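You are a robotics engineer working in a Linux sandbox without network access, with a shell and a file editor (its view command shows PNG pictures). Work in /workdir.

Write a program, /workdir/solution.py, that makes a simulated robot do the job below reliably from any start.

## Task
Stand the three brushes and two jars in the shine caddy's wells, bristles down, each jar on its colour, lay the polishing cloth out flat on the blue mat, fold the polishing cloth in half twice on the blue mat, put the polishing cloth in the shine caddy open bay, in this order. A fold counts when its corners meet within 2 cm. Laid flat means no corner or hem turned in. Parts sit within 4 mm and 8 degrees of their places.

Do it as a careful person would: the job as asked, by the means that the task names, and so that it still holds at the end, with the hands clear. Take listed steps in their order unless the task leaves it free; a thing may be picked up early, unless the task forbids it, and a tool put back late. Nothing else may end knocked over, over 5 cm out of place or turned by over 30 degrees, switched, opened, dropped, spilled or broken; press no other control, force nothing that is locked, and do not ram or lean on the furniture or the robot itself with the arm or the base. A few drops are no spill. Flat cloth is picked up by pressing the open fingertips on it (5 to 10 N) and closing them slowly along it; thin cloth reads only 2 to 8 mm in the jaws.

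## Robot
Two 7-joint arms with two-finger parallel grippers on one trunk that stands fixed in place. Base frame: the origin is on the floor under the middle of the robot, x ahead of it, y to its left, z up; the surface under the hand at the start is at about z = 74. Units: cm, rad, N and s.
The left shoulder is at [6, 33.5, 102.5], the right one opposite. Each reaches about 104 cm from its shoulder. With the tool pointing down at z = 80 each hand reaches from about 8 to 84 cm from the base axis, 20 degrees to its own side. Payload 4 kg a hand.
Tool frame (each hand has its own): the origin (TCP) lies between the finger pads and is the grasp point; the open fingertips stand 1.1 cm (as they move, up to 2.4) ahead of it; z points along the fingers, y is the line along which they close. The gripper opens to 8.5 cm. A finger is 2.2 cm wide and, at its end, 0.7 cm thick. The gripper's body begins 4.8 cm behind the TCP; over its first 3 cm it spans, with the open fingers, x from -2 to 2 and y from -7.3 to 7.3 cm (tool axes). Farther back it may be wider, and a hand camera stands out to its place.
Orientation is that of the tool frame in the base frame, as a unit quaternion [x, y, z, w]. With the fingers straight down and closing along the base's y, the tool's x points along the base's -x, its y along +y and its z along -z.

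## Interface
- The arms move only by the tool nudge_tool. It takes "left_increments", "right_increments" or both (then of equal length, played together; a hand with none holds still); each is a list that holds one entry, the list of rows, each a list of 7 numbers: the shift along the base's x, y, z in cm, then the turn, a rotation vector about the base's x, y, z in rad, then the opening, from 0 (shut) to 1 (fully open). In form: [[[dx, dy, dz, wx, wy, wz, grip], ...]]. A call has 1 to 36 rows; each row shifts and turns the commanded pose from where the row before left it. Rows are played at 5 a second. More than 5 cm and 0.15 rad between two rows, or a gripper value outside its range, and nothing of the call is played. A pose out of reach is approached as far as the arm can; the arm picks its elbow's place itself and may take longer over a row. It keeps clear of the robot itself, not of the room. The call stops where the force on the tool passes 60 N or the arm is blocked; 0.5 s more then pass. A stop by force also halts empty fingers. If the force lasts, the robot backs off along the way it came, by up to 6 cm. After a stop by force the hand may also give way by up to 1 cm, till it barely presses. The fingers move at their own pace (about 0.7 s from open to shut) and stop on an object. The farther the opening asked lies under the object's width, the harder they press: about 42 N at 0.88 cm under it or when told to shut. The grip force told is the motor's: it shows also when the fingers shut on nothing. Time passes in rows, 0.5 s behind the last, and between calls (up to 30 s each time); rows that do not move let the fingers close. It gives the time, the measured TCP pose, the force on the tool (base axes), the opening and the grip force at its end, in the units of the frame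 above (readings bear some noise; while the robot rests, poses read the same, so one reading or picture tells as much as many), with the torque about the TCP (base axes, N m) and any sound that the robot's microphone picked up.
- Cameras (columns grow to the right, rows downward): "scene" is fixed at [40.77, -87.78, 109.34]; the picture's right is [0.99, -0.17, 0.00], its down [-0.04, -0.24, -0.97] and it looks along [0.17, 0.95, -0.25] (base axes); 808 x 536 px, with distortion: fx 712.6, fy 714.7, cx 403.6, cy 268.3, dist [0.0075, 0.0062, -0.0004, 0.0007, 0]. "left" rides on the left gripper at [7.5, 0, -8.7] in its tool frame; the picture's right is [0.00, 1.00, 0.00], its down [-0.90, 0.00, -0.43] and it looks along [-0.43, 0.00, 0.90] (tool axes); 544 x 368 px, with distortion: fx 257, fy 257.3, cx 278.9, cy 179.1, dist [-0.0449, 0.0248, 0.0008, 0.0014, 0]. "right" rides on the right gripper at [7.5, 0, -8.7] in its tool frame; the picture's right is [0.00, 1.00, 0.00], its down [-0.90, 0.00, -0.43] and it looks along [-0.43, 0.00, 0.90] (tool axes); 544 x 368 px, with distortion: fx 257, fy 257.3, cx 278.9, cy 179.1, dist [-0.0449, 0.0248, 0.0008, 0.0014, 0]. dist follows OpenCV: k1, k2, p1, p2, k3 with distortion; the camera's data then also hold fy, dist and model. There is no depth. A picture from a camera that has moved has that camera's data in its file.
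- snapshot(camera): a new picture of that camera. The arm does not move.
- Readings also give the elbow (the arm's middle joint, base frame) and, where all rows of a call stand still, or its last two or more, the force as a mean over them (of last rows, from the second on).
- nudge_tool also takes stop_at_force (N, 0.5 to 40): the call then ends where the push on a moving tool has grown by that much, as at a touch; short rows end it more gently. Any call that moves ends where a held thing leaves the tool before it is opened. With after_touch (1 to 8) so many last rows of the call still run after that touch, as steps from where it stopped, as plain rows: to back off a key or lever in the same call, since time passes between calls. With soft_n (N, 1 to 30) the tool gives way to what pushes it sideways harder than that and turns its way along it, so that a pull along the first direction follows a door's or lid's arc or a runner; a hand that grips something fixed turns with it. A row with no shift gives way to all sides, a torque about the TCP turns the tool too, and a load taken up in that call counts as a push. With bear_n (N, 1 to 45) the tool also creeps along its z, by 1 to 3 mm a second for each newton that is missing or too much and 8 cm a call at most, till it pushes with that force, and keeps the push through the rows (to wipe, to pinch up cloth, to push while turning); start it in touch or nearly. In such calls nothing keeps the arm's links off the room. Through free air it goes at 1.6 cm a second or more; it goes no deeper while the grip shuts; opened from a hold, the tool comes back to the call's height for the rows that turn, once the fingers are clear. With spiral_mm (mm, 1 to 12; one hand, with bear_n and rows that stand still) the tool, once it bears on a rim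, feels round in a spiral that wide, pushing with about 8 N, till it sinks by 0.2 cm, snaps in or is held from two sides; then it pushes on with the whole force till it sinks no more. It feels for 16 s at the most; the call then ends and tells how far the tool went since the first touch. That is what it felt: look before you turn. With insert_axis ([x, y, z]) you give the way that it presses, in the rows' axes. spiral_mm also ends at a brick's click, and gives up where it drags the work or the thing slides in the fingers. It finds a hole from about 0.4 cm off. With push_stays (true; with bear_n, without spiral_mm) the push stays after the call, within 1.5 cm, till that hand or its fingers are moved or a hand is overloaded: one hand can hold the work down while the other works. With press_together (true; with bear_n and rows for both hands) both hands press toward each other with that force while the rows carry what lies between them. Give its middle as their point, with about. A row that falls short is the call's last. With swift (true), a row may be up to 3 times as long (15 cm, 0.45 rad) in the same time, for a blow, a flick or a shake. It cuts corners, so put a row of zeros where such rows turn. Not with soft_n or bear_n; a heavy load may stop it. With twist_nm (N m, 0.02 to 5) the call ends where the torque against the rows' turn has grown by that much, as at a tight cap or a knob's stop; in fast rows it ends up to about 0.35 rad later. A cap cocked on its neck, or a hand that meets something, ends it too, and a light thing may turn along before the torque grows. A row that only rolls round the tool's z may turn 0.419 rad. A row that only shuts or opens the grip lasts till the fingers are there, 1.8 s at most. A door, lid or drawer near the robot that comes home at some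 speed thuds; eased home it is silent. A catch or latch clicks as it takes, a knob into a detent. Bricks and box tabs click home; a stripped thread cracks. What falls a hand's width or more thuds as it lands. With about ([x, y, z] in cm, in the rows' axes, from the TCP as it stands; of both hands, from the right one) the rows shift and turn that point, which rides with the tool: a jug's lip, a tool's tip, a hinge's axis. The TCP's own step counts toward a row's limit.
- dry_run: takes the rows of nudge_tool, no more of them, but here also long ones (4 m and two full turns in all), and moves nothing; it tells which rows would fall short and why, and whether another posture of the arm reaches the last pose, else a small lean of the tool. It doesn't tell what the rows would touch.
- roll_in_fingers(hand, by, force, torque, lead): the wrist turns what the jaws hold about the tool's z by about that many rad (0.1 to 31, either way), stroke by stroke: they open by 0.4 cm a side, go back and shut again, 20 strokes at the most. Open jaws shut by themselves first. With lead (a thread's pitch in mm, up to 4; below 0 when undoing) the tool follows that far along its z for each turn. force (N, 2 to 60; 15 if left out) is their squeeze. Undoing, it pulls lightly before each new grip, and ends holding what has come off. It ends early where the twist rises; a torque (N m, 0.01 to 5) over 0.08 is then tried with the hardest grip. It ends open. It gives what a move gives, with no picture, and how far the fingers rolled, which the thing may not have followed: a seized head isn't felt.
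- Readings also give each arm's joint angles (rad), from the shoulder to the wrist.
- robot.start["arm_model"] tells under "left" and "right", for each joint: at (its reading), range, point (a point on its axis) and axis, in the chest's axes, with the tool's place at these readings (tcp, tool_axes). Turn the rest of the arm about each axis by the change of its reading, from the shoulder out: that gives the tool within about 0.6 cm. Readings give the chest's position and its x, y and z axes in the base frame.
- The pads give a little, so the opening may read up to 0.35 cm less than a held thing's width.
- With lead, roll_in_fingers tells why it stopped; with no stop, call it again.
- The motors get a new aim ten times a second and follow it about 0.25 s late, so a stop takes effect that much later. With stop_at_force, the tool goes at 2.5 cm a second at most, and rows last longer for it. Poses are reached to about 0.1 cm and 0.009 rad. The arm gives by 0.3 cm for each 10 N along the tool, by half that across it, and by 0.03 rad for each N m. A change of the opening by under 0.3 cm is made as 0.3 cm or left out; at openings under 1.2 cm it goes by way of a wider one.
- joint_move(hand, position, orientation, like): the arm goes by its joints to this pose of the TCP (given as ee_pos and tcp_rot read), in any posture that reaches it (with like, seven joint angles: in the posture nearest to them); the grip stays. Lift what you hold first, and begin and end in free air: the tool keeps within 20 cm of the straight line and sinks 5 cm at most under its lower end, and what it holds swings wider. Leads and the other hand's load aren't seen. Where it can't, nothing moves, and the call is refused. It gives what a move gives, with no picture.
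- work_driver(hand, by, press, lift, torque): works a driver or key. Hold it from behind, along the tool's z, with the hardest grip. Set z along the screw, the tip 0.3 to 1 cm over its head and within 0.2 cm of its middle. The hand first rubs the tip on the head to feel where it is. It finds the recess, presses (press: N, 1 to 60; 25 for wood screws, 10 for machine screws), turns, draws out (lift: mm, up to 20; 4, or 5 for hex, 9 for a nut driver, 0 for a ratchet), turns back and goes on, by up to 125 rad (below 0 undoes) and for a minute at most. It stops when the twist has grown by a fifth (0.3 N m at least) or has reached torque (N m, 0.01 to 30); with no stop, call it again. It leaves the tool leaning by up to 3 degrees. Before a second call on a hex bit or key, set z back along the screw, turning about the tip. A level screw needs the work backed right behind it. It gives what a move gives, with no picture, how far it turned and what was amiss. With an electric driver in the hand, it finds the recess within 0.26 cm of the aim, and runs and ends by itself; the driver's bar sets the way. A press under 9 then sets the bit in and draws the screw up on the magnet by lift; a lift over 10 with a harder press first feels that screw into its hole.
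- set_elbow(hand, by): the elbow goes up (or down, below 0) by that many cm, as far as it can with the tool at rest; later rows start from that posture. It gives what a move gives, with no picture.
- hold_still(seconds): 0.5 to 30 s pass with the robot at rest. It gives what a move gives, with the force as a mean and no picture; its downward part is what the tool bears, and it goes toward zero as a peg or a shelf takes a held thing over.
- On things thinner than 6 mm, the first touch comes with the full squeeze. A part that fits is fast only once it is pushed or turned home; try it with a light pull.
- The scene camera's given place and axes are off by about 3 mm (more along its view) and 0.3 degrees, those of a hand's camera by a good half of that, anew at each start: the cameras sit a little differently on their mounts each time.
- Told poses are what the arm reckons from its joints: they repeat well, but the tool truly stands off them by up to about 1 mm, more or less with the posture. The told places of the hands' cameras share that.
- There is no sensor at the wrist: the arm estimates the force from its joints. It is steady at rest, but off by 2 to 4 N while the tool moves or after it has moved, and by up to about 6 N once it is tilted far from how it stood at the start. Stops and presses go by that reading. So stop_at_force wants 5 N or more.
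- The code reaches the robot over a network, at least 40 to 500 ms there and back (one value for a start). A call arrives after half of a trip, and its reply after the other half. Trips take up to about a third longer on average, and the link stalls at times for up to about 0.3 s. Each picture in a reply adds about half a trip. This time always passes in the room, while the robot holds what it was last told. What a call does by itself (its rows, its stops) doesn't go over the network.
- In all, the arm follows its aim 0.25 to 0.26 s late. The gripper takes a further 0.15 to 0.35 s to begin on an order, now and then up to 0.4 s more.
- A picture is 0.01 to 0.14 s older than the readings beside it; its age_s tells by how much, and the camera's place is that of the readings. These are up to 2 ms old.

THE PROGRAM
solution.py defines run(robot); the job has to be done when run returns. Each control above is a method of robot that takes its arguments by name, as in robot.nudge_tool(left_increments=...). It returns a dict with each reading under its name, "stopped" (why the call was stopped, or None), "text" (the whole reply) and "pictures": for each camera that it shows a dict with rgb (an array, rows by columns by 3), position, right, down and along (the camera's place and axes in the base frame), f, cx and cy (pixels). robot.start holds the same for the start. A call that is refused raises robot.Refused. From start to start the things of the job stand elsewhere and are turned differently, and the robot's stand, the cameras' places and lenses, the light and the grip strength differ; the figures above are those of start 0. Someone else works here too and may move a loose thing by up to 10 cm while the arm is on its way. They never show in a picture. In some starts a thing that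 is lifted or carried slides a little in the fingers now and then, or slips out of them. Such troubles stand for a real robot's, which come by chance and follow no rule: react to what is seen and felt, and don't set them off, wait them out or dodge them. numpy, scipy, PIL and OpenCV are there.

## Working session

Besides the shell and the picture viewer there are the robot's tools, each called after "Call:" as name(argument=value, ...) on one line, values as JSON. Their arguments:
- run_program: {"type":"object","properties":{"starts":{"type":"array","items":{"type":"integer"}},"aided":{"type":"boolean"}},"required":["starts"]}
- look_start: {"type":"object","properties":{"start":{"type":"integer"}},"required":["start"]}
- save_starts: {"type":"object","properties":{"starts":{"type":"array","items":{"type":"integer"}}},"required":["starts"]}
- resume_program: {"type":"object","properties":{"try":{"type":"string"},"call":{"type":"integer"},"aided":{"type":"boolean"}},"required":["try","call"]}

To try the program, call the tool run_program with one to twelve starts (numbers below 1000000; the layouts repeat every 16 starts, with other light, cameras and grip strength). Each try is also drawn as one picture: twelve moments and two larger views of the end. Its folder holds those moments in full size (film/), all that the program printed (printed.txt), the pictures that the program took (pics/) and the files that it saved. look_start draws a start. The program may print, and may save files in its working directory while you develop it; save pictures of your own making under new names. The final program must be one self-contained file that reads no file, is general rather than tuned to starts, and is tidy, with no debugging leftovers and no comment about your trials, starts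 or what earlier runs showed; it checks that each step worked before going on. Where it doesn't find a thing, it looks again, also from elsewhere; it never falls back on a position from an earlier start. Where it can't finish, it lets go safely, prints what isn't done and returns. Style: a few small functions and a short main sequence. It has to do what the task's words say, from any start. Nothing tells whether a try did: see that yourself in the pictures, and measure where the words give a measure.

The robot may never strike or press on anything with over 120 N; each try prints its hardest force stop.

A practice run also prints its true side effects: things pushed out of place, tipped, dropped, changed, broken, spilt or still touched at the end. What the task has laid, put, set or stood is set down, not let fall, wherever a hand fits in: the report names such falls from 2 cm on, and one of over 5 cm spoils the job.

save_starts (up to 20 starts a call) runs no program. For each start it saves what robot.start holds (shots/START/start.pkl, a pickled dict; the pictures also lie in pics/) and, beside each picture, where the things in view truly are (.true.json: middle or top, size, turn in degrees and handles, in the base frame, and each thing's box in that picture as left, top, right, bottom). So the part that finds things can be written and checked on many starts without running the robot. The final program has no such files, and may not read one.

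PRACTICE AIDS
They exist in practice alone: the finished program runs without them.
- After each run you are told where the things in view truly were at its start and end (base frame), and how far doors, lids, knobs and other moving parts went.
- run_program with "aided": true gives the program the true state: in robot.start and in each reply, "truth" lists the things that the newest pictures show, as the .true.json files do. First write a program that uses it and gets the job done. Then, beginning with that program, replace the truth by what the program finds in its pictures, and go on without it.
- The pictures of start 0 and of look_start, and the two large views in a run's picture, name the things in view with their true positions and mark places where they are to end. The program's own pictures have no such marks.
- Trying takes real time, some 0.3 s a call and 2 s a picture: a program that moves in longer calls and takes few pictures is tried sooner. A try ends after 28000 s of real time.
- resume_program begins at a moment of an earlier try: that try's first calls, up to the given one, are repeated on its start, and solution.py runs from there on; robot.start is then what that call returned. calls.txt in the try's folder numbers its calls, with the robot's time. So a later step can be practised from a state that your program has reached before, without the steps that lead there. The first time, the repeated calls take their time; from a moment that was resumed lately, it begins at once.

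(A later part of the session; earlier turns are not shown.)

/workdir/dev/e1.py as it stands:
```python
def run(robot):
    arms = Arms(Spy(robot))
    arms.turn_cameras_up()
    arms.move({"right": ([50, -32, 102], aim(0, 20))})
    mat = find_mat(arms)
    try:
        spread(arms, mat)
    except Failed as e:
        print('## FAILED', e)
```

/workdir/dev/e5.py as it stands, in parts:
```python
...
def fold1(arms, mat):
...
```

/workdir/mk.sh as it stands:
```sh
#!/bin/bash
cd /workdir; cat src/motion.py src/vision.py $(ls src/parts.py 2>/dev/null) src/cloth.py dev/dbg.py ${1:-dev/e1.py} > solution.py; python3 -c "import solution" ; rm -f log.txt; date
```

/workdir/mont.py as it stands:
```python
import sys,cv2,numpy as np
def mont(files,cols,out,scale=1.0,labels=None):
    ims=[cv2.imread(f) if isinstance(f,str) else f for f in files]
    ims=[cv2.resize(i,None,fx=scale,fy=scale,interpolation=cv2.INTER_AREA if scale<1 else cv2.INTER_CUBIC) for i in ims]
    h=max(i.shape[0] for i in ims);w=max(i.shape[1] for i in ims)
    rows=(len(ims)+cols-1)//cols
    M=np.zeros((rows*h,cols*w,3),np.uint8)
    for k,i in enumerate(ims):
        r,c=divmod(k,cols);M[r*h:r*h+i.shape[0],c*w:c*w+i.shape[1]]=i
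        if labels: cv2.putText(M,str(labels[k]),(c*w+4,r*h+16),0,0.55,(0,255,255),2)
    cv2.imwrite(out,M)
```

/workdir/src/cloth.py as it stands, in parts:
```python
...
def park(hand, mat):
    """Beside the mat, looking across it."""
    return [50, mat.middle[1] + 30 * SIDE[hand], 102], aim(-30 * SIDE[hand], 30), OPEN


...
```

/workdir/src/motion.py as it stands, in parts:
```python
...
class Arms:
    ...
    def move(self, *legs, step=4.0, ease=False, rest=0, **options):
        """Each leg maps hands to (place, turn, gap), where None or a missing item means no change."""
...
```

```bash
cd /workdir; cat src/vision.py src/cloth.py
```

```text
# ---------------------------------------------------------------- pictures

def project(picture, points):
    """Pixel coordinates of points given in the base frame."""
    ray = np.asarray(points, float) - picture["position"]
    depth = np.maximum(ray @ picture["along"], 1e-3)
    x = np.clip(ray @ picture["right"] / depth, -2, 2)
    y = np.clip(ray @ picture["down"] / depth, -2, 2)
    k1, k2, p1, p2, k3 = picture["dist"]
    r2 = x * x + y * y
    gain = 1 + r2 * (k1 + r2 * (k2 + r2 * k3))
    u = x * gain + 2 * p1 * x * y + p2 * (r2 + 2 * x * x)
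    v = y * gain + 2 * p2 * x * y + p1 * (r2 + 2 * y * y)
    return np.stack([picture["f"] * u + picture["cx"], picture["fy"] * v + picture["cy"]], -1)


def rays(picture, pixels):
    """Unit directions in the base frame of the lines of sight through the pixels."""
    lens = np.array([[picture["f"], 0, picture["cx"]], [0, picture["fy"], picture["cy"]], [0, 0, 1]])
    flat = cv2.undistortPoints(np.asarray(pixels, float).reshape(-1, 1, 2), lens, np.asarray(picture["dist"], float))
    sight = flat[:, 0] @ np.array([picture["right"], picture["down"]]) + picture["along"]
    return sight / np.linalg.norm(sight, axis=1, keepdims=True)


def sample(picture, points):
    """Colours that the picture shows at a 2-D array of points; black outside it."""
    pixels = project(picture, points).astype(np.float32)
    return cv2.remap(picture["rgb"], pixels[..., 0], pixels[..., 1], cv2.INTER_LINEAR)


class Plan:
    """A picture redrawn as a map of the level plane at height z."""

    def __init__(self, picture, z, low, high, cell=0.1):
        self.low, self.cell = np.array(low, float), cell
        x, y = np.meshgrid(np.arange(low[0], high[0], cell), np.arange(low[1], high[1], cell))
        self.xy = np.dstack([x, y])
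        self.rgb = sample(picture, np.dstack([x, y, np.full_like(x, z)]))

    def lookup(self, layer, spots):
        """The values of a layer of this map at spots given in cm."""
        cells = np.clip(np.round((spots - self.low) / self.cell).astype(int), 0, np.array(layer.shape[1::-1]) - 1)
        return layer[cells[..., 1], cells[..., 0]]

    def outlines(self, mask, least_area):
        """Outlines of the mask's patches in cm, the largest first."""
        mask = cv2.morphologyEx(mask.astype(np.uint8), cv2.MORPH_OPEN, np.ones((3, 3), np.uint8))
        found = cv2.findContours(mask, cv2.RETR_EXTERNAL, cv2.CHAIN_APPROX_NONE)[0]
        found = [c[:, 0] * self.cell + self.low for c in found]
        return sorted((c for c in found if area(c) > least_area), key=area, reverse=True)


def area(outline):
    return cv2.contourArea(outline.astype(np.float32))


def disc(radius):
    return cv2.getStructuringElement(cv2.MORPH_ELLIPSE, (2 * radius + 1, 2 * radius + 1))


def channels(rgb):
    return cv2.split(cv2.GaussianBlur(rgb, (0, 0), 1.0).astype(np.float32) + 4)


def green(rgb):
    r, g, b = channels(rgb)
    return (g > 1.17 * r) & (g > 1.04 * b) & (g > 25)


def blue(rgb):
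    r, g, b = channels(rgb)
    return (b > 1.45 * r) & (b > 1.2 * g) & (b > 40)



# ---------------------------------------------------------------- seeing the cloth

CLOTH_LONG, CLOTH_SHORT = 33.0, 25.7
FAR, NEAR = np.array([1.0, 0.0]), np.array([-1.0, 0.0])
RING = np.array([heading(a) for a in range(0, 360, 4)])


class Mat:
    """The blue mat: the middle of its free part and the y of its left edge."""

    def __init__(self, middle, left):
        self.middle, self.left = np.array(middle, float), left

    def above(self, ahead, aside, height):
        return at(self.middle + [ahead, aside], MAT + height)


class Cloth:
    """The cloth as one picture from above shows it."""

    def __init__(self, picture, mat, z=MAT + 0.15):
        self.plan = Plan(picture, z, mat.middle - [24, 34], (mat.middle[0] + 26, mat.left + 2))
        self.mask = green(self.plan.rgb)
        found = self.plan.outlines(self.mask, 8)
        if not found:
            raise Failed("the cloth is not in sight")
        self.outline, self.rims = found[0], np.vstack(found)

    def around(self, tips, radius):
        """Which points of a ring around each tip lie on the cloth."""
        return self.plan.lookup(self.mask, np.asarray(tips)[..., None, :] + radius * RING)

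    def inward(self, tip):
        return unit(RING[self.around(tip, 3.0)].sum(0))

    def tip_along(self, way, near=None):
        """The farthest point along a direction, of the whole outline or of its part near a spot."""
        part = self.outline if near is None else self.rims[np.linalg.norm(self.rims - near, axis=1) < 4]
        if not len(part):
            raise Failed("the cloth's corner is not where it was")
        return part[np.argmax(part @ way)]

    def flaws(self, tips):
        """How unlike a lone, square corner the cloth looks at these tips; about 0.3 for a true one."""
        shade = np.log(cv2.GaussianBlur(self.plan.rgb[..., 1].astype(np.float32) + 10, (0, 0), 1.3))
        lines = np.hypot(*np.gradient(shade, self.plan.cell)) * cv2.erode(self.mask.astype(np.uint8), disc(4))
        lines = cv2.dilate(cv2.blur(lines, (4, 4)), disc(35))
        shape = sum(np.abs(self.around(tips, radius).mean(-1) - 0.26) for radius in (1.5, 3.0, 4.5))
        return 3 * shape + self.plan.lookup(lines, tips)

    def corner(self, ahead, aside):
        return self.tip_along(np.array([ahead, aside], float))


def park(hand, mat):
    """Beside the mat, looking across it."""
    return [50, mat.middle[1] + 30 * SIDE[hand], 102], aim(-30 * SIDE[hand], 30), OPEN


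def survey(arms, hand, spot, height=36):
    """A picture from above the spot with the fingers out of the way."""
    yaw = np.clip(bearing(spot - shoulder(hand)[:2]), -20, 20)
    arms.move({hand: (at(spot - 0.36 * height * heading(yaw), MAT + height), aim(yaw, 30), OPEN)})
    return arms.look(hand)


def find_mat(arms):
    for spot in ([70, 8], [66, 16], [66, -2]):
        plan = Plan(survey(arms, "left", np.array(spot, float)), MAT, (42, -35), (100, 50), 0.2)
        for outline in plan.outlines(blue(plan.rgb), 300):
            size = np.ptp(outline, axis=0)
            print("mat", outline.min(0), outline.max(0))
            if 33 < size[0] < 41 and 26 < size[1] < 41:
                side = outline[np.abs(outline[:, 1] - outline[:, 1].max()) < 3]
                right = max(outline[np.abs(outline[:, 0] - x) < 1][:, 1].min() for x in side[:, 0].min() + np.array([3, 8]))
                return Mat([(side[:, 0].min() + side[:, 0].max()) / 2, (side[:, 1].max() + right) / 2], side[:, 1].max())
    raise Failed("the blue mat was not found")


def look_at_cloth(arms, mat):
    arms.move({"right": park("right", mat)})
    return Cloth(survey(arms, "left", mat.middle), mat)


# ---------------------------------------------------------------- handling the cloth

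def tcp_over(spot, turn, gap):
    """TCP at which the lowest part of the fingertips meets the mat at the spot."""
    across, along = turn.apply([1, 0, 0]), turn.apply(UP)
    place = at(spot, MAT) - tip_ahead(gap) * along + 1.1 * np.clip(across[2] / 0.4, -1, 1) * across
    place[2] = MAT - tip_ahead(gap) * along[2] + 1.1 * abs(across[2])
    return place


def pinch_turn(hand, spot, along, slack=30):
    """A turn of the tool that reaches the spot and closes across the given direction, or None."""
    options = []
    for off in range(-slack, slack + 1, 5):
        for yaw in wrap(bearing(along) + off + np.array([0, 180])):
            lean = least_lean(hand, [at(spot, MAT + 11)], yaw)
            if lean is not None and -110 < SIDE[hand] * yaw < 75:
                options.append((lean + 0.7 * abs(off) + 0.05 * abs(yaw), yaw, lean))
    return aim(*min(options)[1:]) if options else None


def pinch(arms, hand, spot, turn, gap):
    """Presses the open fingertips on the cloth and closes them along it; True if they hold cloth."""
    place = tcp_over(spot, turn, gap)
    arms.move({hand: (place + 1.0 * UP, turn, gap)})
    arms.move({hand: (place - 0.8 * UP,)}, step=0.3, stop_at_force=5)
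    print("   touch", round(arms.tcp(hand)[2] - place[2], 2))
    arms.move({hand: (arms.place[hand] - 0.1 * UP,)}, {hand: (None, None, 0)}, rest=1)
    arms.move({hand: (arms.place[hand] + 0.6 * UP,)})
    return holds_cloth(arms, hand)


def holds_cloth(arms, hand):
    return arms.gap[hand] == 0 and arms.width(hand) > 0.05


def take_tip(arms, hand, mat, tip, inward, turn=None):
    """Looks at the tip from close by, then pinches it."""
    turn = pinch_turn(hand, tip, inward) if turn is None else turn
    if turn is None:
        raise Failed("the cloth lies out of reach")
    for inset, gap in ((1.3, 3.2), (1.7, 3.6), (2.2, 4.2)):
        arms.move({hand: (None, None, gap)}, {hand: (tcp_over(tip + inset * inward, turn, gap) + 9 * UP, turn)})
        cloth = Cloth(arms.look(hand), mat)
        tip = cloth.tip_along(-inward, tip)
        print("   tip", tip.round(1), inward.round(2), cloth.inward(tip), angles(turn).round())
        if pinch(arms, hand, tip + inset * unit(inward + cloth.inward(tip)), turn, gap):
            return
    raise Failed("the cloth could not be pinched")


def carry(arms, *legs, **options):
    """A move after which the shut hands must still hold the cloth."""
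    arms.move(*legs, **options)
    if any(arms.gap[hand] == 0 and not holds_cloth(arms, hand) for hand in HANDS):
        raise Failed("the cloth slipped out of the fingers")


def let_go(arms, hands, gap=4.5):
    arms.move({hand: (None, None, gap) for hand in hands}, rest=1)
    arms.move({hand: (arms.place[hand] + 12 * UP,) for hand in hands})


def abreast(centre, span, lean, yaw=25):
    """Both hands side by side, their fingertips this far apart around the centre."""
    turns = {hand: aim(-yaw * SIDE[hand], lean) for hand in HANDS}
    return {hand: (centre + [0, SIDE[hand] * span / 2, 0] - tip_ahead(0) * turn.apply(UP), turn)
            for hand, turn in turns.items()}


def fingertips(arms, hand):
    return arms.tcp(hand) + tip_ahead(0) * arms.turn[hand].apply(UP)


def stretch(arms, centre, slack_span, full_span):
    """Brings both hands side by side and draws them apart until the cloth is taut; the span reached."""
    carry(arms, abreast(centre, slack_span, 40), ease=True)
    carry(arms, abreast(centre, full_span, 40), step=0.4, stop_at_force=5)
    return np.linalg.norm(fingertips(arms, "left") - fingertips(arms, "right"))


def trail(arms, hand, mat):
    """Lets the cloth hang from one hand and draws it over the mat, so that its lowest corner trails."""
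    side = SIDE[hand]
    carry(arms, {hand: (arms.place[hand] + 15 * UP,), OTHER[hand]: park(OTHER[hand], mat)})
    carry(arms, {hand: (mat.above(-15, -9 * side, 44), aim(-45 * side, 45))}, ease=True, rest=4)
    carry(arms, {hand: (mat.above(1, 0, 31),)}, {hand: (mat.above(16, 9 * side, 15), aim(-40 * side, 42))}, step=2)
    return unit([31, 18 * side])


def set_down(arms, mat):
    """Lays whatever the hands still hold on the mat and opens them."""
    holders = [hand for hand in HANDS if holds_cloth(arms, hand)][:1]
    others = [hand for hand in HANDS if hand not in holders]
    arms.move({hand: (None, None, 4.5) for hand in others}, rest=1)
    arms.move({hand: (at(arms.place[hand], max(arms.place[hand][2], MAT + 20)),) for hand in others})
    for hand in holders:
        try:
            if arms.place[hand][2] > MAT + 17:
                trail(arms, hand, mat)
            carry(arms, {hand: (at(arms.place[hand], MAT + 4),)}, step=2)
        except Failed:
            pass
        let_go(arms, [hand])


# ---------------------------------------------------------------- laying the cloth out

def take_neatest_corner(arms, mat, cloth):
    for tip in cloth.outline[np.argsort(cloth.flaws(cloth.outline))]:
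        hand = "left" if tip[1] > mat.middle[1] - 4 else "right"
        if pinch_turn(hand, tip, cloth.inward(tip)) is not None:
            print("## neatest", tip, cloth.flaws(tip))
            arms.move({OTHER[hand]: park(OTHER[hand], mat)})
            take_tip(arms, hand, mat, tip, cloth.inward(tip))
            return hand
    raise Failed("the cloth lies out of reach")


def take_diagonal(arms, mat, holder):
    """From one corner in a hand to two opposite corners, one in each hand."""
    for _ in range(3):
        way, taker = trail(arms, holder, mat), OTHER[holder]
        yaw = -45 * SIDE[taker]
        arms.move({taker: (mat.above(-7, 0, 24) - at(8 * heading(yaw), 0), aim(yaw, 28), OPEN)})
        cloth = Cloth(arms.look(taker), mat)
        tip = cloth.tip_along(-way)
        length = np.linalg.norm(fingertips(arms, holder) - at(tip, MAT))
        mark(arms, f"trailed {length:.1f} flaws {cloth.flaws(tip):.2f}")
        if length < 27:
            raise Failed("the cloth hangs doubled")
        take_tip(arms, taker, mat, tip, cloth.inward(tip))
        span = stretch(arms, mat.above(2, 0, 25), min(length, 31), 43)
        mark(arms, f"diagonal {span:.1f}")
        if span > 35:
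            return span
        arms.move({holder: (None, None, 4.0)}, rest=1)
        holder = taker
    raise Failed("the cloth does not open")


def take_short_edge(arms, mat, span):
    """From the diagonal to the two corners of a short edge, one in each hand."""
    carry(arms, abreast(mat.above(15, 0, 20), span - 2, 42), ease=True, rest=2)
    carry(arms, abreast(mat.above(0, 0, 9), span - 3, 42), abreast(mat.above(-13, 0, 4), 28, 45), step=2)
    mark(arms, "laid diagonal")
    tip = max((Cloth(arms.look(hand), mat).tip_along(FAR) for hand in HANDS), key=lambda tip: tip[0])
    free = "right" if tip[1] > mat.middle[1] else "left"
    let_go(arms, [free])
    cloth = Cloth(survey(arms, free, mat.middle + [0, 3 * SIDE[free]], 26), mat)
    tip = cloth.tip_along(FAR, tip)
    take_tip(arms, free, mat, tip, cloth.inward(tip))
    mark(arms, "took side")


def take_end(arms, mat, cloth, end):
    """Pinches both corners of the near (-1) or far (1) end of the cloth."""
    for hand in HANDS:
        tip, inward = cloth.corner(end, SIDE[hand]), -unit([end, SIDE[hand]])
        arms.move({OTHER[hand]: park(OTHER[hand], mat)} if hand == "left" else {hand: (None,)})
        take_tip(arms, hand, mat, tip, inward, pinch_turn(hand, tip, inward, 0 if end < 0 else 45))
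    mark(arms, f"took end {end}")


def lay(arms, mat, end):
    """Lets the cloth hang from a short edge and lays it out, finishing at the near (-1) or far (1) end."""
    span = stretch(arms, mat.above(-6, 0, 35), 19, 27)
    mark(arms, f"edge {span:.1f}")
    if not 17 < span < 26:
        raise Failed("the hands do not hold a short edge")
    span = min(span - 0.5, CLOTH_SHORT - 2.2)
    if end < 0:
        carry(arms, abreast(mat.above(17, 0, 33), span, 48), ease=True, rest=4)
        carry(arms, abreast(mat.above(2, 0, 19), span, 30), abreast(mat.above(-11, 0, 4.5), span, 10, 40),
              abreast(mat.above(-15.5, 0, 0.4), span, 0, 45), step=1.5)
    else:
        carry(arms, abreast(mat.above(-16, 0, 33), span, 20), ease=True, rest=4)
        carry(arms, abreast(mat.above(-2, 0, 19), span, 35, 15), abreast(mat.above(11, 0, 5), span, 35, 0),
              abreast(mat.above(15, 0, 1.5), span, 36, 0), step=2)
    mark(arms, f"laid {end}")
    let_go(arms, HANDS)


def lies_flat(cloth):
    box = cv2.minAreaRect(cloth.outline.astype(np.float32))
    short, long = sorted(box[1])
    missing = [np.linalg.norm(cloth.outline - corner, axis=1).min() for corner in cv2.boxPoints(box)]
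    print("## flat?", np.round(box[0], 1), round(short, 1), round(long, 1), round(box[2]), np.round(missing, 1), round(area(cloth.outline)))
    return long > CLOTH_LONG - 1.2 and short > CLOTH_SHORT - 1.2 and max(missing) < 1.3 and area(cloth.outline) > 0.95 * CLOTH_LONG * CLOTH_SHORT


def spread(arms, mat):
    """Opens the cloth and lays it flat with its long sides pointing away from the robot."""
    for _ in range(12):
        cloth = look_at_cloth(arms, mat)
        mark(arms, "look")
        if lies_flat(cloth):
            return cloth
        flaws = {end: max(cloth.flaws(cloth.corner(end, side)) for side in (1, -1)) for end in (-1, 1)}
        print("## flaws", flaws)
        end = -1 if flaws[-1] < max(0.8, flaws[1]) else 1
        try:
            if area(cloth.outline) > 0.68 * CLOTH_LONG * CLOTH_SHORT and flaws[end] < 1.2:
                take_end(arms, mat, cloth, end)
                lay(arms, mat, end)
            else:
                take_short_edge(arms, mat, take_diagonal(arms, mat, take_neatest_corner(arms, mat, cloth)))
                lay(arms, mat, 1)
        except Failed as trouble:
            print("## trouble", trouble)
            set_down(arms, mat)
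    raise Failed("the cloth could not be laid flat")
```

```bash
cd /workdir; cat dev/dbg.py dev/e5.py dev/e2.py; cat show.py dev/load.py dev/plans.py; cat runs/015*/calls.txt | tail -60 | cut -c1-160
```

```text
# ---- debugging
import time, pickle
_log = open('log.txt', 'w')
def print(*a):
    _log.write(' '.join(map(str, a)) + '\n'); _log.flush()
np.set_printoptions(precision=2, suppress=True, legacy='1.25')
class Spy:
    def __init__(s, robot):
        s.r = robot; s.n = 0; s.Refused = robot.Refused; s.start = robot.start; s.truth = robot.start.get('truth', []); s.t0 = time.time()
        if 'left_ee_pos' not in s.start: s.start = robot.hold_still(seconds=0.5)
    def __getattr__(s, name):
        def call(**kw):
            L = getattr(s.r, name)(**kw); s.n += 1
            s.truth = L.get('truth', [])
            if name == 'snapshot':
                print(f"[{s.n}] snap {kw['camera']}")
            elif 'time_s' in L:
                hs = [h for h in ('left', 'right') if h + '_increments' in kw]
                print(f"[{s.n}] t={L['time_s']}/{time.time()-s.t0:.0f}{' STOP' if L['stopped'] else ''}", *[f"{h[0]} p={L[h+'_ee_pos']} a={angles(Rotation.from_quat(L[h+'_tcp_rot'])).round().astype(int).tolist()} f={L[h+'_ft_force']} gap={L[h+'_finger_gap']} gf={L[h+'_finger_force']}" for h in hs])
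                extra = [l[:120] for l in L['text'].split('\n') if not l.startswith(('time_s', 'left_', 'right_', 'chest', 'left joints', 'right joints')) and 'as much as was asked' not in l]
                if extra: print('   !!', extra)
            return L
        return call
def truth(arms, name):
    return [t for t in arms.robot.truth if t['name'] == name]
def mark(arms, text, snap=True):
    if snap and 'truth' in arms.robot.r.start: arms.look('scene')
    t = truth(arms, 'polishing cloth')
    if not t: return print('##', text)
    c = np.array(t[0]['own_corners'])
    tips = {h: arms.tcp(h) + 1.6 * arms.turn[h].apply(UP) for h in HANDS if arms.gap[h] == 0}
    near = {h[0]: (int(np.argmin(np.linalg.norm(c - p, axis=1))), round(float(np.min(np.linalg.norm(c - p, axis=1))), 1)) for h, p in tips.items()}
    print('##', text, near, c.tolist(), 'open', t[0]['lies_open'], 'top', t[0]['top_z'], 'edges', np.linalg.norm(c - np.roll(c, -1, 0), axis=1).round(1))
def resume(robot):
    arms = Arms(Spy(robot))
    for h in HANDS: arms.gap[h] = 0 if arms.width(h) < 1 else min(OPEN, arms.width(h))
    return arms
def meet(arms):
    c = np.array(truth(arms, 'polishing cloth')[0]['own_corners'])
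    print('## meet', [(f'{i}{j}', round(float(np.linalg.norm(c[i] - c[j])), 1)) for i in range(4) for j in range(i) if np.linalg.norm(c[i] - c[j]) < 8], str(c.tolist()).replace('[[', '(').replace(']]', ')'))
def take_corners(arms, mat, grips, inset, gap):
    cloth = look_at_cloth(arms, mat)
    spots = {}
    for hand, (ahead, aside, turn) in grips.items():
        tip, inward = cloth.corner(ahead, aside), -unit([ahead, aside])
        arms.move({hand: (None, None, gap)}, {hand: (tcp_over(tip + inset * inward, turn, gap) + 2 * UP - 8 * turn.apply(UP), turn)})
        tip = Cloth(arms.look(hand), mat).tip_along(-inward, tip)
        spots[hand] = tip + inset * inward
        print('## pinch', tip, pinch(arms, hand, tip + inset * inward, turn, gap), arms.width(hand))
    mark(arms, 'took')
    return spots
def release(arms, mat):
    arms.move({hand: (None, None, 5) for hand in HANDS}, rest=1)
    arms.move({hand: (arms.place[hand] - 5 * arms.turn[hand].apply(UP),) for hand in HANDS}, {hand: (arms.place[hand] - 12 * arms.turn[hand].apply(UP) + 4 * UP,) for hand in HANDS})
    c = look_at_cloth(arms, mat)
    print('## box', cv2.minAreaRect(c.outline.astype(np.float32)))
    mark(arms, 'end'); meet(arms)
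def fold1(arms, mat):
    lean, yaw = 40, 30
    take_corners(arms, mat, {h: (-1, SIDE[h], aim(-yaw * SIDE[h], lean)) for h in HANDS}, 1.2, 3.2)
    span = 23.4
    A = lambda x, h, l: abreast(at([x, 13], MAT + h), span, l, yaw)
    carry(arms, A(62, 25, 10), A(60, 36, 5), step=3)
    carry(arms, A(54, 35, 0), ease=True, rest=6, step=2)
    carry(arms, A(54.5, 32, 0), A(70, 16.5, 22), A(82.5, 9, 34), step=1.5)
    mark(arms, 'dragged'); meet(arms)
    carry(arms, A(78, 13, 30), A(70, 12, 25), A(62, 5, 35), A(59.3, 1.2, lean), step=1.5)
    release(arms, mat)
def fold2(arms, mat):
    spots = take_corners(arms, mat, {'right': (1, 1, aim(45, 30)), 'left': (-1, 1, aim(-45, 35))}, 1.8, 4.0)
    def A(y, h, l):
        turns = {'right': aim(45, 30), 'left': aim(-45, l)}
        return {k: (at([spots[k][0], y], MAT + h) - 2.4 * turns[k].apply(UP), turns[k]) for k in HANDS}
    yh = 23
    carry(arms, A(22, 15, 20), A(20, 27, 10), step=3)
    carry(arms, A(yh + 3, 27, 10), ease=True, rest=6, step=2)
    mark(arms, 'hang'); meet(arms)
    carry(arms, A(yh + 2.5, 24.5, 10), A(yh - 9, 13, 20), A(yh - 20, 6, 30), step=1.5)
    mark(arms, 'dragged'); meet(arms)
    carry(arms, A(yh - 16, 10, 30), A(yh - 10, 9, 25), A(yh - 4, 4, 30), A(yh - 1.6, 1.4, 35), step=1.5)
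    mark(arms, 'laid'); meet(arms)
    release(arms, mat)
def run(robot):
    arms = resume(robot)
    mat = Mat([70.8, 13], 31)
    fold1(arms, mat)
    fold2(arms, mat)
def take_near(arms, mat, lean, yaw, inset, gap):
    cloth = look_at_cloth(arms, mat)
    for hand in HANDS:
        tip, inward = cloth.corner(-1, SIDE[hand]), -unit([-1, SIDE[hand]])
        turn = aim(-yaw * SIDE[hand], lean)
        arms.move({hand: (None, None, gap)}, {hand: (tcp_over(tip + inset * inward, turn, gap) + 7 * UP - 3 * turn.apply(UP), turn)})
        tip = Cloth(arms.look(hand), mat).tip_along(-inward, tip)
        print('## pinch', pinch(arms, hand, tip + inset * inward, turn, gap))
    mark(arms, 'took')
def run(robot):
    arms = resume(robot)
    mat = Mat([70.8, 13], 31)
    lean, yaw = 50, 40
    take_near(arms, mat, lean, yaw, 1.3, 3.2)
    span = 22.8
    carry(arms, abreast(mat.above(0, 0, 25), span, 25, yaw), abreast(mat.above(8, 0, 37), span, 35, yaw), step=3)
    mark(arms, 'up')
    carry(arms, abreast(mat.above(19, 0, 36.5), span, 52, 30), ease=True, rest=4, step=2)
    mark(arms, 'far')
    carry(arms, abreast(mat.above(17.5, 0, 33), span, 48, 30), abreast(mat.above(2, 0, 17.2), span, 30, yaw), abreast(mat.above(-12, 0, 3.5), span, lean, yaw),
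          abreast(mat.above(-15.6, 0, 1.2), span, lean, yaw), step=1.5)
    mark(arms, 'laid')
    arms.move({hand: (None, None, 5) for hand in HANDS}, rest=1)
    mark(arms, 'opened')
    arms.move({hand: (arms.place[hand] - 5 * arms.turn[hand].apply(UP),) for hand in HANDS}, {hand: (arms.place[hand] + [-4, 0, 14],) for hand in HANDS})
    lies_flat(look_at_cloth(arms, mat))
    mark(arms, 'end')
import sys,glob,os
from mont import *
R=sys.argv[1] if len(sys.argv)>1 and sys.argv[1]!='-' else sorted(glob.glob('runs/*'))[-1]
if not os.path.isdir(R): R=glob.glob(f'runs/{int(R):03d}_*')[0]
lo=int(sys.argv[2]) if len(sys.argv)>2 else 1
hi=int(sys.argv[3]) if len(sys.argv)>3 else 99999
f=[x for x in sorted(glob.glob(R+'/pics/*.png'),key=lambda x:int(os.path.basename(x).split('_')[0])) if lo<=int(os.path.basename(x).split('_')[0])<=hi]
ims=[cv2.resize(cv2.imread(x),(544,368),interpolation=cv2.INTER_AREA) for x in f]
cols=3 if len(f)<=9 else 4
mont(ims,cols,sys.argv[4] if len(sys.argv)>4 else 'v/a.png',1.0 if len(f)<=6 else 0.8 if len(f)<=12 else 0.7,[os.path.basename(x)[:-4] for x in f])
print(R,len(f))
import json,cv2,numpy as np
def load(f):
    f=f[:-4] if f.endswith('.png') else f
    d=json.load(open(f+'.json'))
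    p={k:(np.array(v,float) if isinstance(v,list) else v) for k,v in d.items() if not isinstance(v,(dict,str))}
    p['rgb']=cv2.imread(f+'.png')[...,::-1].copy()
    return p
import sys,glob,os; sys.path[:0]=['.','dev']
exec(open('src/motion.py').read()+open('src/vision.py').read())
from load import *; from mont import *
def top(f,cell=0.08,half=20):
    p=load(f)
    pl=Plan(p,MAT+0.15,(46,-30),(96,45),0.2)
    o=pl.outlines(green(pl.rgb),30)
    c=(o[0].min(0)+o[0].max(0))/2 if o else np.array([70,8])
    pl=Plan(p,MAT+0.15,c-half,c+half,cell)
    return np.ascontiguousarray(pl.rgb[::-1,::-1,::-1].transpose(1,0,2))
def surveys(run):
    out=[]
    for f in sorted(glob.glob(run+'/pics/*.png'),key=lambda x:int(os.path.basename(x).split('_')[0])):
        if 'scene' in f or '000_' in f: continue
        p=load(f)
        if p['along'][2]<-0.95 and p['position'][2]>115: out.append(f)
    return out
if __name__=='__main__':
    fs=[]
    for a in sys.argv[1:]:
        r,_,sl=a.partition(':')
        s=surveys('runs/'+r)
        fs+=[s[int(i)] for i in sl.split(',')] if sl else s
    mont([top(f) for f in fs],4 if len(fs)<=12 else 6,'v/a.png',0.85 if len(fs)<=12 else 0.6,[f[5:-4].replace('/pics','') for f in fs])
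69 133.7 s nudge_tool
70 135.7 s nudge_tool
71 136.7 s nudge_tool
72 137.0 s snapshot
73 141.1 s nudge_tool
74 141.4 s snapshot
75 144.9 s nudge_tool
76 145.2 s snapshot
77 153.1 s nudge_tool
78 153.5 s snapshot
79 156.5 s nudge_tool
80 156.8 s snapshot
81 158.9 s nudge_tool
82 161.9 s nudge_tool
83 165.0 s nudge_tool
84 166.0 s nudge_tool
85 167.0 s nudge_tool
86 167.3 s snapshot
87 171.2 s nudge_tool
88 171.5 s snapshot
89 173.1 s nudge_tool
90 174.9 s nudge_tool
91 181.1 s nudge_tool
92 182.2 s nudge_tool
93 186.0 s nudge_tool
94 186.3 s snapshot
95 187.9 s nudge_tool
96 189.7 s nudge_tool
97 191.7 s nudge_tool
98 192.7 s nudge_tool
99 193.0 s snapshot
100 197.7 s nudge_tool
101 200.8 s nudge_tool
102 207.2 s nudge_tool
103 207.5 s snapshot
104 212.8 s nudge_tool
105 216.2 s nudge_tool
106 218.2 s nudge_tool
107 220.8 s nudge_tool
108 223.3 s nudge_tool
109 223.6 s snapshot
110 224.0 s snapshot
111 225.2 s nudge_tool
112 226.2 s nudge_tool
113 226.4 s snapshot
114 230.5 s nudge_tool
115 230.8 s snapshot
116 232.0 s nudge_tool
117 239.9 s nudge_tool
118 245.3 s nudge_tool
119 247.3 s nudge_tool
120 248.3 s nudge_tool
121 251.9 s nudge_tool
122 252.3 s snapshot
123 253.8 s nudge_tool
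124 255.6 s nudge_tool
125 259.2 s nudge_tool
126 260.1 s nudge_tool
127 260.5 s snapshot
128 263.8 s nudge_tool
```

```bash
cd /workdir; cat runs/015*/log.txt | cut -c1-200 | head -60; head -5 runs/015*/calls.txt; ls runs/015*/ runs/015*/pics
```

```text
[1] t=166.0/1 r p=[49.94, -16.96, 102.01] a=[30, 30, 0] f=[-1.8, 1.0, -1.4] gap=8.53 gf=0.0
[2] t=167.0/2 l p=[58.5, 16.94, 110.11] a=[-18, 30, 0] f=[2.9, 2.6, 0.6] gap=8.53 gf=0.2
[3] snap left
[4] t=171.2/6 l p=[50.05, 26.82, 84.65] a=[-30, 40, 0] f=[3.8, 2.1, 1.6] gap=3.25 gf=0.0
[5] snap left
[6] t=173.1/8 l p=[54.38, 24.22, 77.51] a=[-30, 40, 0] f=[2.8, 0.7, 0.3] gap=3.25 gf=0.0
[7] t=174.9/11 STOP l p=[54.47, 24.25, 76.71] a=[-30, 40, 0] f=[2.6, 2.1, 0.9] gap=3.25 gf=0.0
   touch 0.21
[8] t=181.1/28 l p=[54.39, 24.25, 76.68] a=[-30, 40, 0] f=[2.1, 2.9, 3.3] gap=0.23 gf=2.7
[9] t=182.2/31 l p=[54.31, 24.22, 77.16] a=[-30, 40, 0] f=[3.2, 2.6, 1.5] gap=0.23 gf=2.6
## pinch [54.1 24.7] True 0.23
[10] t=186.0/37 r p=[49.52, -1.27, 84.75] a=[30, 40, 0] f=[-3.1, 0.2, -0.4] gap=3.2 gf=0.0
[11] snap right
[12] t=187.9/41 r p=[53.87, 1.55, 77.49] a=[30, 40, 0] f=[-1.6, 1.7, 0.3] gap=3.2 gf=0.1
[13] t=189.7/44 STOP r p=[53.89, 1.58, 76.77] a=[30, 40, 0] f=[-1.9, 3.1, 1.0] gap=3.2 gf=0.0
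   touch 0.27
[14] t=191.7/47 r p=[53.83, 1.81, 76.82] a=[30, 40, 0] f=[-1.3, 4.6, 2.8] gap=0.21 gf=26.0
[15] t=192.7/49 r p=[53.95, 1.59, 77.26] a=[30, 40, 0] f=[-2.5, 2.9, -3.2] gap=0.21 gf=26.5
## pinch [53.6  1. ] True 0.21
[16] snap scene
## took {'l': (3, 1.9), 'r': (0, 1.8)} [[53.3, 1.2, 75.8], [84.6, -0.1, 74.2], [85.7, 24.6, 75.2], [54.1, 24.3, 74.6]] open 0.92 top 76.1 edges [31.4 24.7 31.6 23.1]
[17] t=197.7/60 l p=[59.77, 24.06, 112.48] a=[-30, 6, 0] f=[2.2, -10.3, -1.0] gap=0.44 gf=8.4 r p=[59.74, 1.77, 112.56] a=[30, 6, 1] f=[-1.5, 12.2, -1.7] gap=0.23 gf=27.0
[18] t=200.8/66 l p=[53.9, 23.9, 111.53] a=[-30, 1, 0] f=[2.4, -13.1, -0.5] gap=0.21 gf=26.4 r p=[53.93, 1.96, 111.57] a=[30, 1, 1] f=[-0.7, 15.2, -1.0] gap=0.23 gf=27.0
[19] t=207.2/79 l p=[81.3, 25.05, 85.24] a=[-30, 33, 0] f=[3.4, -9.9, 0.2] gap=0.21 gf=27.2 r p=[81.13, 1.71, 85.49] a=[30, 35, 1] f=[-4.3, 11.7, -0.3] gap=0.23 gf=27.0
[20] snap scene
## dragged {'l': (3, 1.8), 'r': (0, 1.7)} [[80.4, 1.3, 84.1], [57.6, 1.2, 75.0], [57.4, 25.8, 74.2], [80.9, 25.2, 82.7]] open 0.79 top 84.1 edges [24.5 24.6 25.  23.9]
## meet [] (80.4, 1.3, 84.1], [57.6, 1.2, 75.0], [57.4, 25.8, 74.2], [80.9, 25.2, 82.7)
[21] t=212.8/93 l p=[57.89, 24.9, 77.23] a=[-31, 40, -1] f=[3.3, -14.1, 0.5] gap=0.21 gf=26.9 r p=[57.95, 0.99, 77.1] a=[31, 40, 0] f=[-1.8, 18.2, 0.3] gap=0.23 gf=26.7
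[22] t=216.2/99 l p=[57.88, 24.47, 77.22] a=[-31, 40, -1] f=[3.2, 0.9, 1.8] gap=4.99 gf=0.0 r p=[57.88, 1.42, 77.16] a=[31, 40, 1] f=[-2.6, 1.6, -0.1] gap=5.04 gf=0.0
[23] t=218.2/101 l p=[51.33, 30.29, 90.42] a=[-30, 40, 0] f=[2.6, 0.5, 0.8] gap=4.99 gf=0.1 r p=[51.58, -4.61, 90.07] a=[29, 39, -1] f=[-3.1, 1.8, -0.8] gap=5.04 gf=0.0
[24] t=220.8/103 r p=[49.94, -17.03, 101.92] a=[30, 30, 0] f=[-2.1, 2.6, -2.4] gap=8.53 gf=0.0
[25] t=223.3/105 l p=[58.45, 16.82, 110.05] a=[-17, 30, 0] f=[1.8, 2.1, 1.0] gap=8.53 gf=0.1
[26] snap left
## box ((65.40248107910156, 13.141822814941406), (26.522748947143555, 16.64527702331543), 88.45186614990234)
[27] snap scene
## end {} [[56.9, 1.1, 75.1], [57.4, 1.0, 74.8], [57.5, 26.0, 74.2], [57.4, 24.4, 74.3]] open 0.49 top 75.7 edges [ 0.6 25.   1.6 23.3]
## meet [('10', 0.6), ('32', 1.6)] (56.9, 1.1, 75.1], [57.4, 1.0, 74.8], [57.5, 26.0, 74.2], [57.4, 24.4, 74.3)
[28] t=225.2/108 r p=[49.93, -16.99, 101.9] a=[30, 30, 0] f=[-1.9, 2.2, -2.0] gap=8.53 gf=0.0
[29] t=226.2/108 l p=[58.47, 16.85, 110.01] a=[-17, 30, 0] f=[1.6, 2.9, 1.3] gap=8.53 gf=0.0
[30] snap left
[31] t=230.5/111 r p=[65.48, 14.8, 88.41] a=[42, 30, 0] f=[-1.9, 0.7, -1.7] gap=3.95 gf=0.1
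   !! ['right hand out of reach, approached as far as the arm can: row 11 (row 11: the arm would meet the other arm; short by 0.']
[32] snap right
[33] t=232.0/113 r p=[65.48, 14.79, 88.41] a=[42, 30, 0] f=[-1.7, 0.5, -1.8] gap=3.95 gf=0.0
   !! ['right hand out of reach, approached as far as the arm can: row 1 (row 1: the arm would meet the other arm; short by 3.3 ']
[34] t=239.9/118 r p=[65.48, 14.79, 88.41] a=[42, 30, 0] f=[-1.8, 0.5, -1.9] gap=3.95 gf=0.1
[35] t=245.3/121 r p=[65.48, 14.79, 88.41] a=[42, 30, 0] f=[-1.8, 0.4, -2.1] gap=3.95 gf=0.1
   touch 11.93
[36] t=247.3/122 r p=[65.48, 14.81, 88.33] a=[42, 30, 0] f=[-1.0, 0.5, -1.1] gap=0.0 gf=21.4
[37] t=248.3/123 r p=[65.5, 14.78, 88.4] a=[42, 30, 0] f=[-1.0, 0.5, -1.7] gap=0.0 gf=21.3
   !! ['right hand out of reach, approached as far as the arm can: row 1 (row 1: the arm would meet the other arm; short by 0.5 ']
## pinch [73.4 26.3] False 0.0
[38] t=251.9/125 l p=[55.57, 28.01, 85.09] a=[-45, 35, 0] f=[2.8, 1.6, 1.2] gap=4.03 gf=0.1
[39] snap left
[40] t=253.8/128 l p=[58.71, 24.76, 77.41] a=[-45, 35, 0] f=[2.1, 2.4, 1.7] gap=4.03 gf=0.1
[41] t=255.6/132 STOP l p=[58.77, 24.81, 76.71] a=[-45, 35, 0] f=[2.6, 1.0, 4.2] gap=4.08 gf=0.0
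   touch 0.25
[42] t=259.2/143 l p=[58.77, 24.68, 76.87] a=[-45, 35, 0] f=[2.4, 0.7, 5.3] gap=0.36 gf=26.9
[43] t=260.1/146 l p=[58.78, 24.82, 77.17] a=[-45, 35, 0] f=[2.4, 2.3, 1.3] gap=0.36 gf=26.9
## pinch [57.6 25.9] True 0.36
1 3.4 s nudge_tool
2 4.8 s nudge_tool
3 6.6 s nudge_tool
4 7.1 s snapshot
5 9.6 s nudge_tool
runs/015_start4/:
calls.txt
film
film.png
log.txt
pics
printed.txt
solution.py

runs/015_start4/pics:
111_left.json
111_left.png
114_left.json
114_left.png
121_right.json
121_right.png
127_scene.json
127_scene.png
132_scene.json
132_scene.png
139_left.json
139_left.png
140_scene.json
140_scene.png
143_left.json
143_left.png
145_right.json
145_right.png
153_left.json
153_left.png
159_scene.json
159_scene.png
```

```bash
cd /workdir; python3 - <<'E'
s=open('dev/e5.py').read()
s=s.replace("""    spots = {}
    for hand""","""    spots = {}
    if list(grips)[0] == 'right': arms.move({'left': park('left', mat)})
    for hand""")
s=s.replace("    fold1(arms, mat)\n    fold2","    fold2")
open('dev/e5.py','w').write(s)
E
./mk.sh dev/e5.py
```

```text
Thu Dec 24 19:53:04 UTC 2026
```

Call:
resume_program(try="015_start4", call=108, aided=true)

```text
start 4: the program ran to its end; ended at 278 s after 30 calls; force stops 0; side effects: none; picture: runs/016_start4/film.png
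truly, at the start (base frame, cm): black cream jar middle [65.2, -13.6, 76.9], turned 0.0 degrees; brown cream jar middle [57.4, -13.6, 76.9], turned 0.0 degrees; dauber brush middle [71.8, -13.3, 78.7], turned -90.0 degrees; dauber brush middle [71.8, -21.3, 78.7], turned -90.0 degrees; shine brush middle [61.2, -21.3, 76.8], turned 0.0 degrees; polishing cloth middle [77.2, 4.6, 76.1], its own corners [[70.2, 12.6, 77.3], [68.8, 5.5, 74.2], [83.0, 1.4, 74.2], [86.7, 10.8, 76.1]], 25% lying open; blue mat top [70.8, 13.0, 74.1], turned -90.0 degrees; shine caddy open bay top [64.3, -17.3, 74.8], turned 0.0 degrees; thumb nut middle [55.8, -31.2, 74.7], turned -90.0 degrees; spacer middle [55.8, -36.8, 75.7], turned -90.0 degrees; thumb nut middle [62.0, -31.2, 74.7], turned -90.0 degrees; spacer middle [62.0, -36.8, 75.7], turned -90.0 degrees; thumb nut middle [68.2, -31.2, 74.7], turned -90.0 degrees; spacer middle [68.2, -36.8, 75.7], turned -90.0 degrees; sole brush middle [56.3, -46.5, 76.0], turned -88.0 degrees; sole brush middle [62.5, -46.5, 76.0], turned -91.0 degrees
truly, at the end (base frame, cm): black cream jar middle [65.2, -13.6, 76.9], turned 0.0 degrees; brown cream jar middle [57.5, -13.7, 76.9], turned 0.0 degrees; dauber brush middle [71.8, -13.3, 78.7], turned -90.0 degrees; dauber brush middle [71.8, -21.3, 78.7], turned -90.0 degrees; shine brush middle [61.2, -21.3, 76.8], turned 0.0 degrees; polishing cloth middle [65.9, 15.2, 75.5], its own corners [[60.6, 16.5, 74.2], [61.2, 18.7, 74.4], [58.4, 23.5, 74.4], [58.3, 22.8, 74.8]], 25% lying open; blue mat top [70.8, 13.0, 74.1], turned -90.0 degrees; shine caddy open bay top [64.3, -17.3, 74.8], turned 0.0 degrees; thumb nut middle [55.8, -31.2, 74.7], turned -90.0 degrees; thumb nut middle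 [62.0, -31.2, 74.7], turned -90.0 degrees; spacer middle [55.8, -36.8, 75.7], turned -90.0 degrees; spacer middle [62.0, -36.8, 75.7], turned -90.0 degrees; thumb nut middle [68.2, -31.2, 74.7], turned -90.0 degrees; shine caddy middle [71.0, -17.3, 75.4], turned 0.0 degrees; spacer middle [68.2, -36.8, 75.7], turned -90.0 degrees; navy cream jar middle [57.3, 36.3, 76.1], turned -90.0 degrees
truly, parts that move: brown carton right bottom flap turns from 90 (shut) to 0 (open) degrees: -0 at the start, -0 to -0 on the way, -0 at the end; brown carton back bottom flap turns from 90 (shut) to 0 (open) degrees: 0 at the start, 0 to 0 on the way, 0 at the end; brown carton right wall turns from 90 (shut) to 0 (open) degrees: 2 at the start, 2 to 2 on the way, 2 at the end; brown carton back wall turns from 90 (shut) to 0 (open) degrees: 178 at the start, 178 to 178 on the way, 178 at the end; brown carton right top flap turns from 90 (shut) to 0 (open) degrees: -0 at the start, -0 to -0 on the way, -0 at the end
```

```bash
cd /workdir; cat runs/016*/log.txt | cut -c1-200 | head -60; python3 show.py 16
```

```text
[1] t=224.3/1 r p=[50.04, -17.01, 101.99] a=[30, 30, 0] f=[-2.1, 2.4, -1.7] gap=8.53 gf=0.0
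[2] t=225.3/1 l p=[58.52, 16.93, 110.1] a=[-18, 30, 0] f=[2.0, 3.0, 0.4] gap=8.53 gf=0.0
[3] snap left
[4] t=228.1/4 l p=[49.96, 43.03, 102.03] a=[-30, 30, -1] f=[3.1, 1.2, 1.2] gap=8.53 gf=0.2
[5] t=232.3/6 r p=[68.85, 21.98, 85.47] a=[45, 30, 0] f=[-1.1, 1.7, -0.3] gap=3.95 gf=0.0
[6] snap right
[7] t=234.4/10 r p=[71.9, 24.54, 77.56] a=[45, 30, 0] f=[-1.8, 1.5, -0.5] gap=3.95 gf=0.1
[8] t=236.4/13 STOP r p=[71.83, 24.58, 76.62] a=[45, 30, 0] f=[-1.2, 1.2, 1.2] gap=3.95 gf=0.0
   touch 0.14
[9] t=238.4/18 r p=[71.95, 24.49, 76.78] a=[45, 30, 0] f=[-1.0, 0.1, 3.1] gap=0.21 gf=26.8
[10] t=239.4/21 r p=[71.85, 24.5, 77.0] a=[45, 30, 0] f=[-1.9, 1.3, -1.0] gap=0.21 gf=26.9
## pinch [73.2 25.9] True 0.21
[11] t=242.2/28 l p=[55.41, 28.13, 85.06] a=[-45, 35, 0] f=[1.4, 0.9, 0.2] gap=4.03 gf=0.1
[12] snap left
[13] t=244.0/35 l p=[59.25, 25.2, 77.47] a=[-45, 35, -1] f=[2.9, 1.6, 2.4] gap=4.03 gf=0.0
[14] t=245.8/41 STOP l p=[59.19, 25.16, 76.72] a=[-45, 35, -1] f=[1.8, 2.4, 2.7] gap=4.03 gf=0.3
   touch 0.26
[15] t=252.0/65 l p=[59.24, 25.07, 76.87] a=[-45, 36, -1] f=[2.1, 1.2, 7.2] gap=0.44 gf=4.9
[16] t=253.2/70 l p=[59.21, 25.2, 77.2] a=[-45, 35, 0] f=[4.5, 1.3, 0.4] gap=0.44 gf=4.3
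## pinch [58.1 26.2] True 0.44
[17] snap scene
## took {'l': (3, 1.6), 'r': (3, 13.6)} [[56.8, 2.4, 75.1], [57.1, 2.3, 74.7], [58.2, 26.0, 74.6], [58.8, 25.5, 75.2]] open 0.45 top 76.9 edges [ 0.5 23.7  1.  23.2]
[18] t=256.4/85 l p=[59.0, 20.6, 103.77] a=[-45, 13, 1] f=[-1.7, 5.6, 1.9] gap=0.44 gf=5.4 r p=[71.3, 18.39, 102.84] a=[46, 30, 2] f=[3.0, -2.7, -3.5] gap=0.21 gf=27.0
[19] t=257.8/92 l p=[58.96, 21.96, 103.75] a=[-45, 12, 1] f=[-1.7, 5.3, 1.2] gap=0.44 gf=4.7 r p=[71.07, 19.18, 102.87] a=[45, 30, 2] f=[1.8, -2.7, -3.6] gap=0.21 gf=27.0
   !! ['right hand out of reach, approached as far as the arm can: row 2 (row 2: joint 4 at its end (1 is at the shoulder); shor']
[20] snap scene
## hang {'l': (3, 1.6), 'r': (3, 13.8)} [[59.1, 19.5, 78.4], [59.4, 19.5, 79.0], [57.4, 23.5, 101.6], [58.1, 22.8, 101.9]] open 0.09 top 102.7 edges [ 0.7 23.   1.  23.8]
## meet [('10', 0.7), ('32', 1.0)] (59.1, 19.5, 78.4], [59.4, 19.5, 79.0], [57.4, 23.5, 101.6], [58.1, 22.8, 101.9)
[21] t=259.6/100 l p=[59.08, 23.0, 103.2] a=[-45, 12, 1] f=[-6.2, 3.6, 3.9] gap=0.44 gf=4.8 r p=[71.18, 20.08, 102.58] a=[45, 31, 1] f=[6.2, 1.1, -3.3] gap=0.21 gf=26.4
   !! ['right hand out of reach, approached as far as the arm can: row 1 (row 1: joint 4 at its end (1 is at the shoulder); shor']
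[22] snap scene
## dragged {'l': (3, 1.7), 'r': (3, 14.0)} [[59.5, 20.4, 77.7], [59.8, 20.5, 78.2], [57.4, 24.4, 100.8], [58.1, 23.8, 101.2]] open 0.09 top 102.1 edges [ 0.6 23.1  1.  23.8]
## meet [('10', 0.6), ('32', 1.0)] (59.5, 20.4, 77.7], [59.8, 20.5, 78.2], [57.4, 24.4, 100.8], [58.1, 23.8, 101.2)
[23] t=266.9/127 l p=[58.56, 22.07, 77.12] a=[-45, 33, -1] f=[3.3, 2.5, 1.2] gap=0.44 gf=4.3 r p=[70.71, 21.11, 77.66] a=[45, 30, -2] f=[-0.8, -0.1, -0.2] gap=0.21 gf=26.8
[24] snap scene
## laid {'l': (3, 1.6), 'r': (1, 10.7)} [[60.6, 16.5, 74.2], [61.2, 18.7, 74.3], [57.7, 22.7, 74.2], [58.2, 22.3, 74.9]] open 0.24 top 80.1 edges [2.3 5.3 0.9 6.3]
## meet [('10', 2.3), ('20', 6.8), ('21', 5.3), ('30', 6.3), ('31', 4.7), ('32', 0.9)] (60.6, 16.5, 74.2], [61.2, 18.7, 74.3], [57.7, 22.7, 74.2], [58.2, 22.3, 74.9)
[25] t=269.4/134 l p=[58.55, 22.07, 77.13] a=[-45, 33, -1] f=[3.1, 2.3, 0.5] gap=5.04 gf=0.1 r p=[70.71, 21.09, 77.7] a=[45, 30, -2] f=[-0.8, -0.3, -0.4] gap=4.99 gf=0.2
[26] t=271.4/135 l p=[53.64, 26.97, 90.91] a=[-45, 33, -1] f=[3.8, 1.4, -0.6] gap=5.04 gf=0.0 r p=[66.45, 16.91, 92.16] a=[45, 30, -2] f=[-0.8, 0.6, -1.0] gap=4.99 gf=0.1
[27] t=274.2/138 r p=[49.64, -16.42, 102.12] a=[30, 30, -1] f=[-0.8, 1.2, -1.0] gap=8.53 gf=0.1
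[28] t=276.6/140 l p=[58.55, 16.54, 109.67] a=[-18, 28, -1] f=[2.8, 2.0, 0.4] gap=8.53 gf=0.0
[29] snap left
## box ((66.1500015258789, 15.44999885559082), (15.69999885559082, 16.700000762939453), 90.0)
[30] snap scene
## end {} [[60.6, 16.5, 74.2], [61.2, 18.7, 74.4], [58.4, 23.5, 74.4], [58.3, 22.8, 74.8]] open 0.25 top 80.1 edges [2.3 5.6 0.8 6.7]
## meet [('10', 2.3), ('20', 7.3), ('21', 5.6), ('30', 6.7), ('31', 5.0), ('32', 0.8)] (60.6, 16.5, 74.2], [61.2, 18.7, 74.4], [58.4, 23.5, 74.4], [58.3, 22.8, 74.8)
runs/016_start4 9
```

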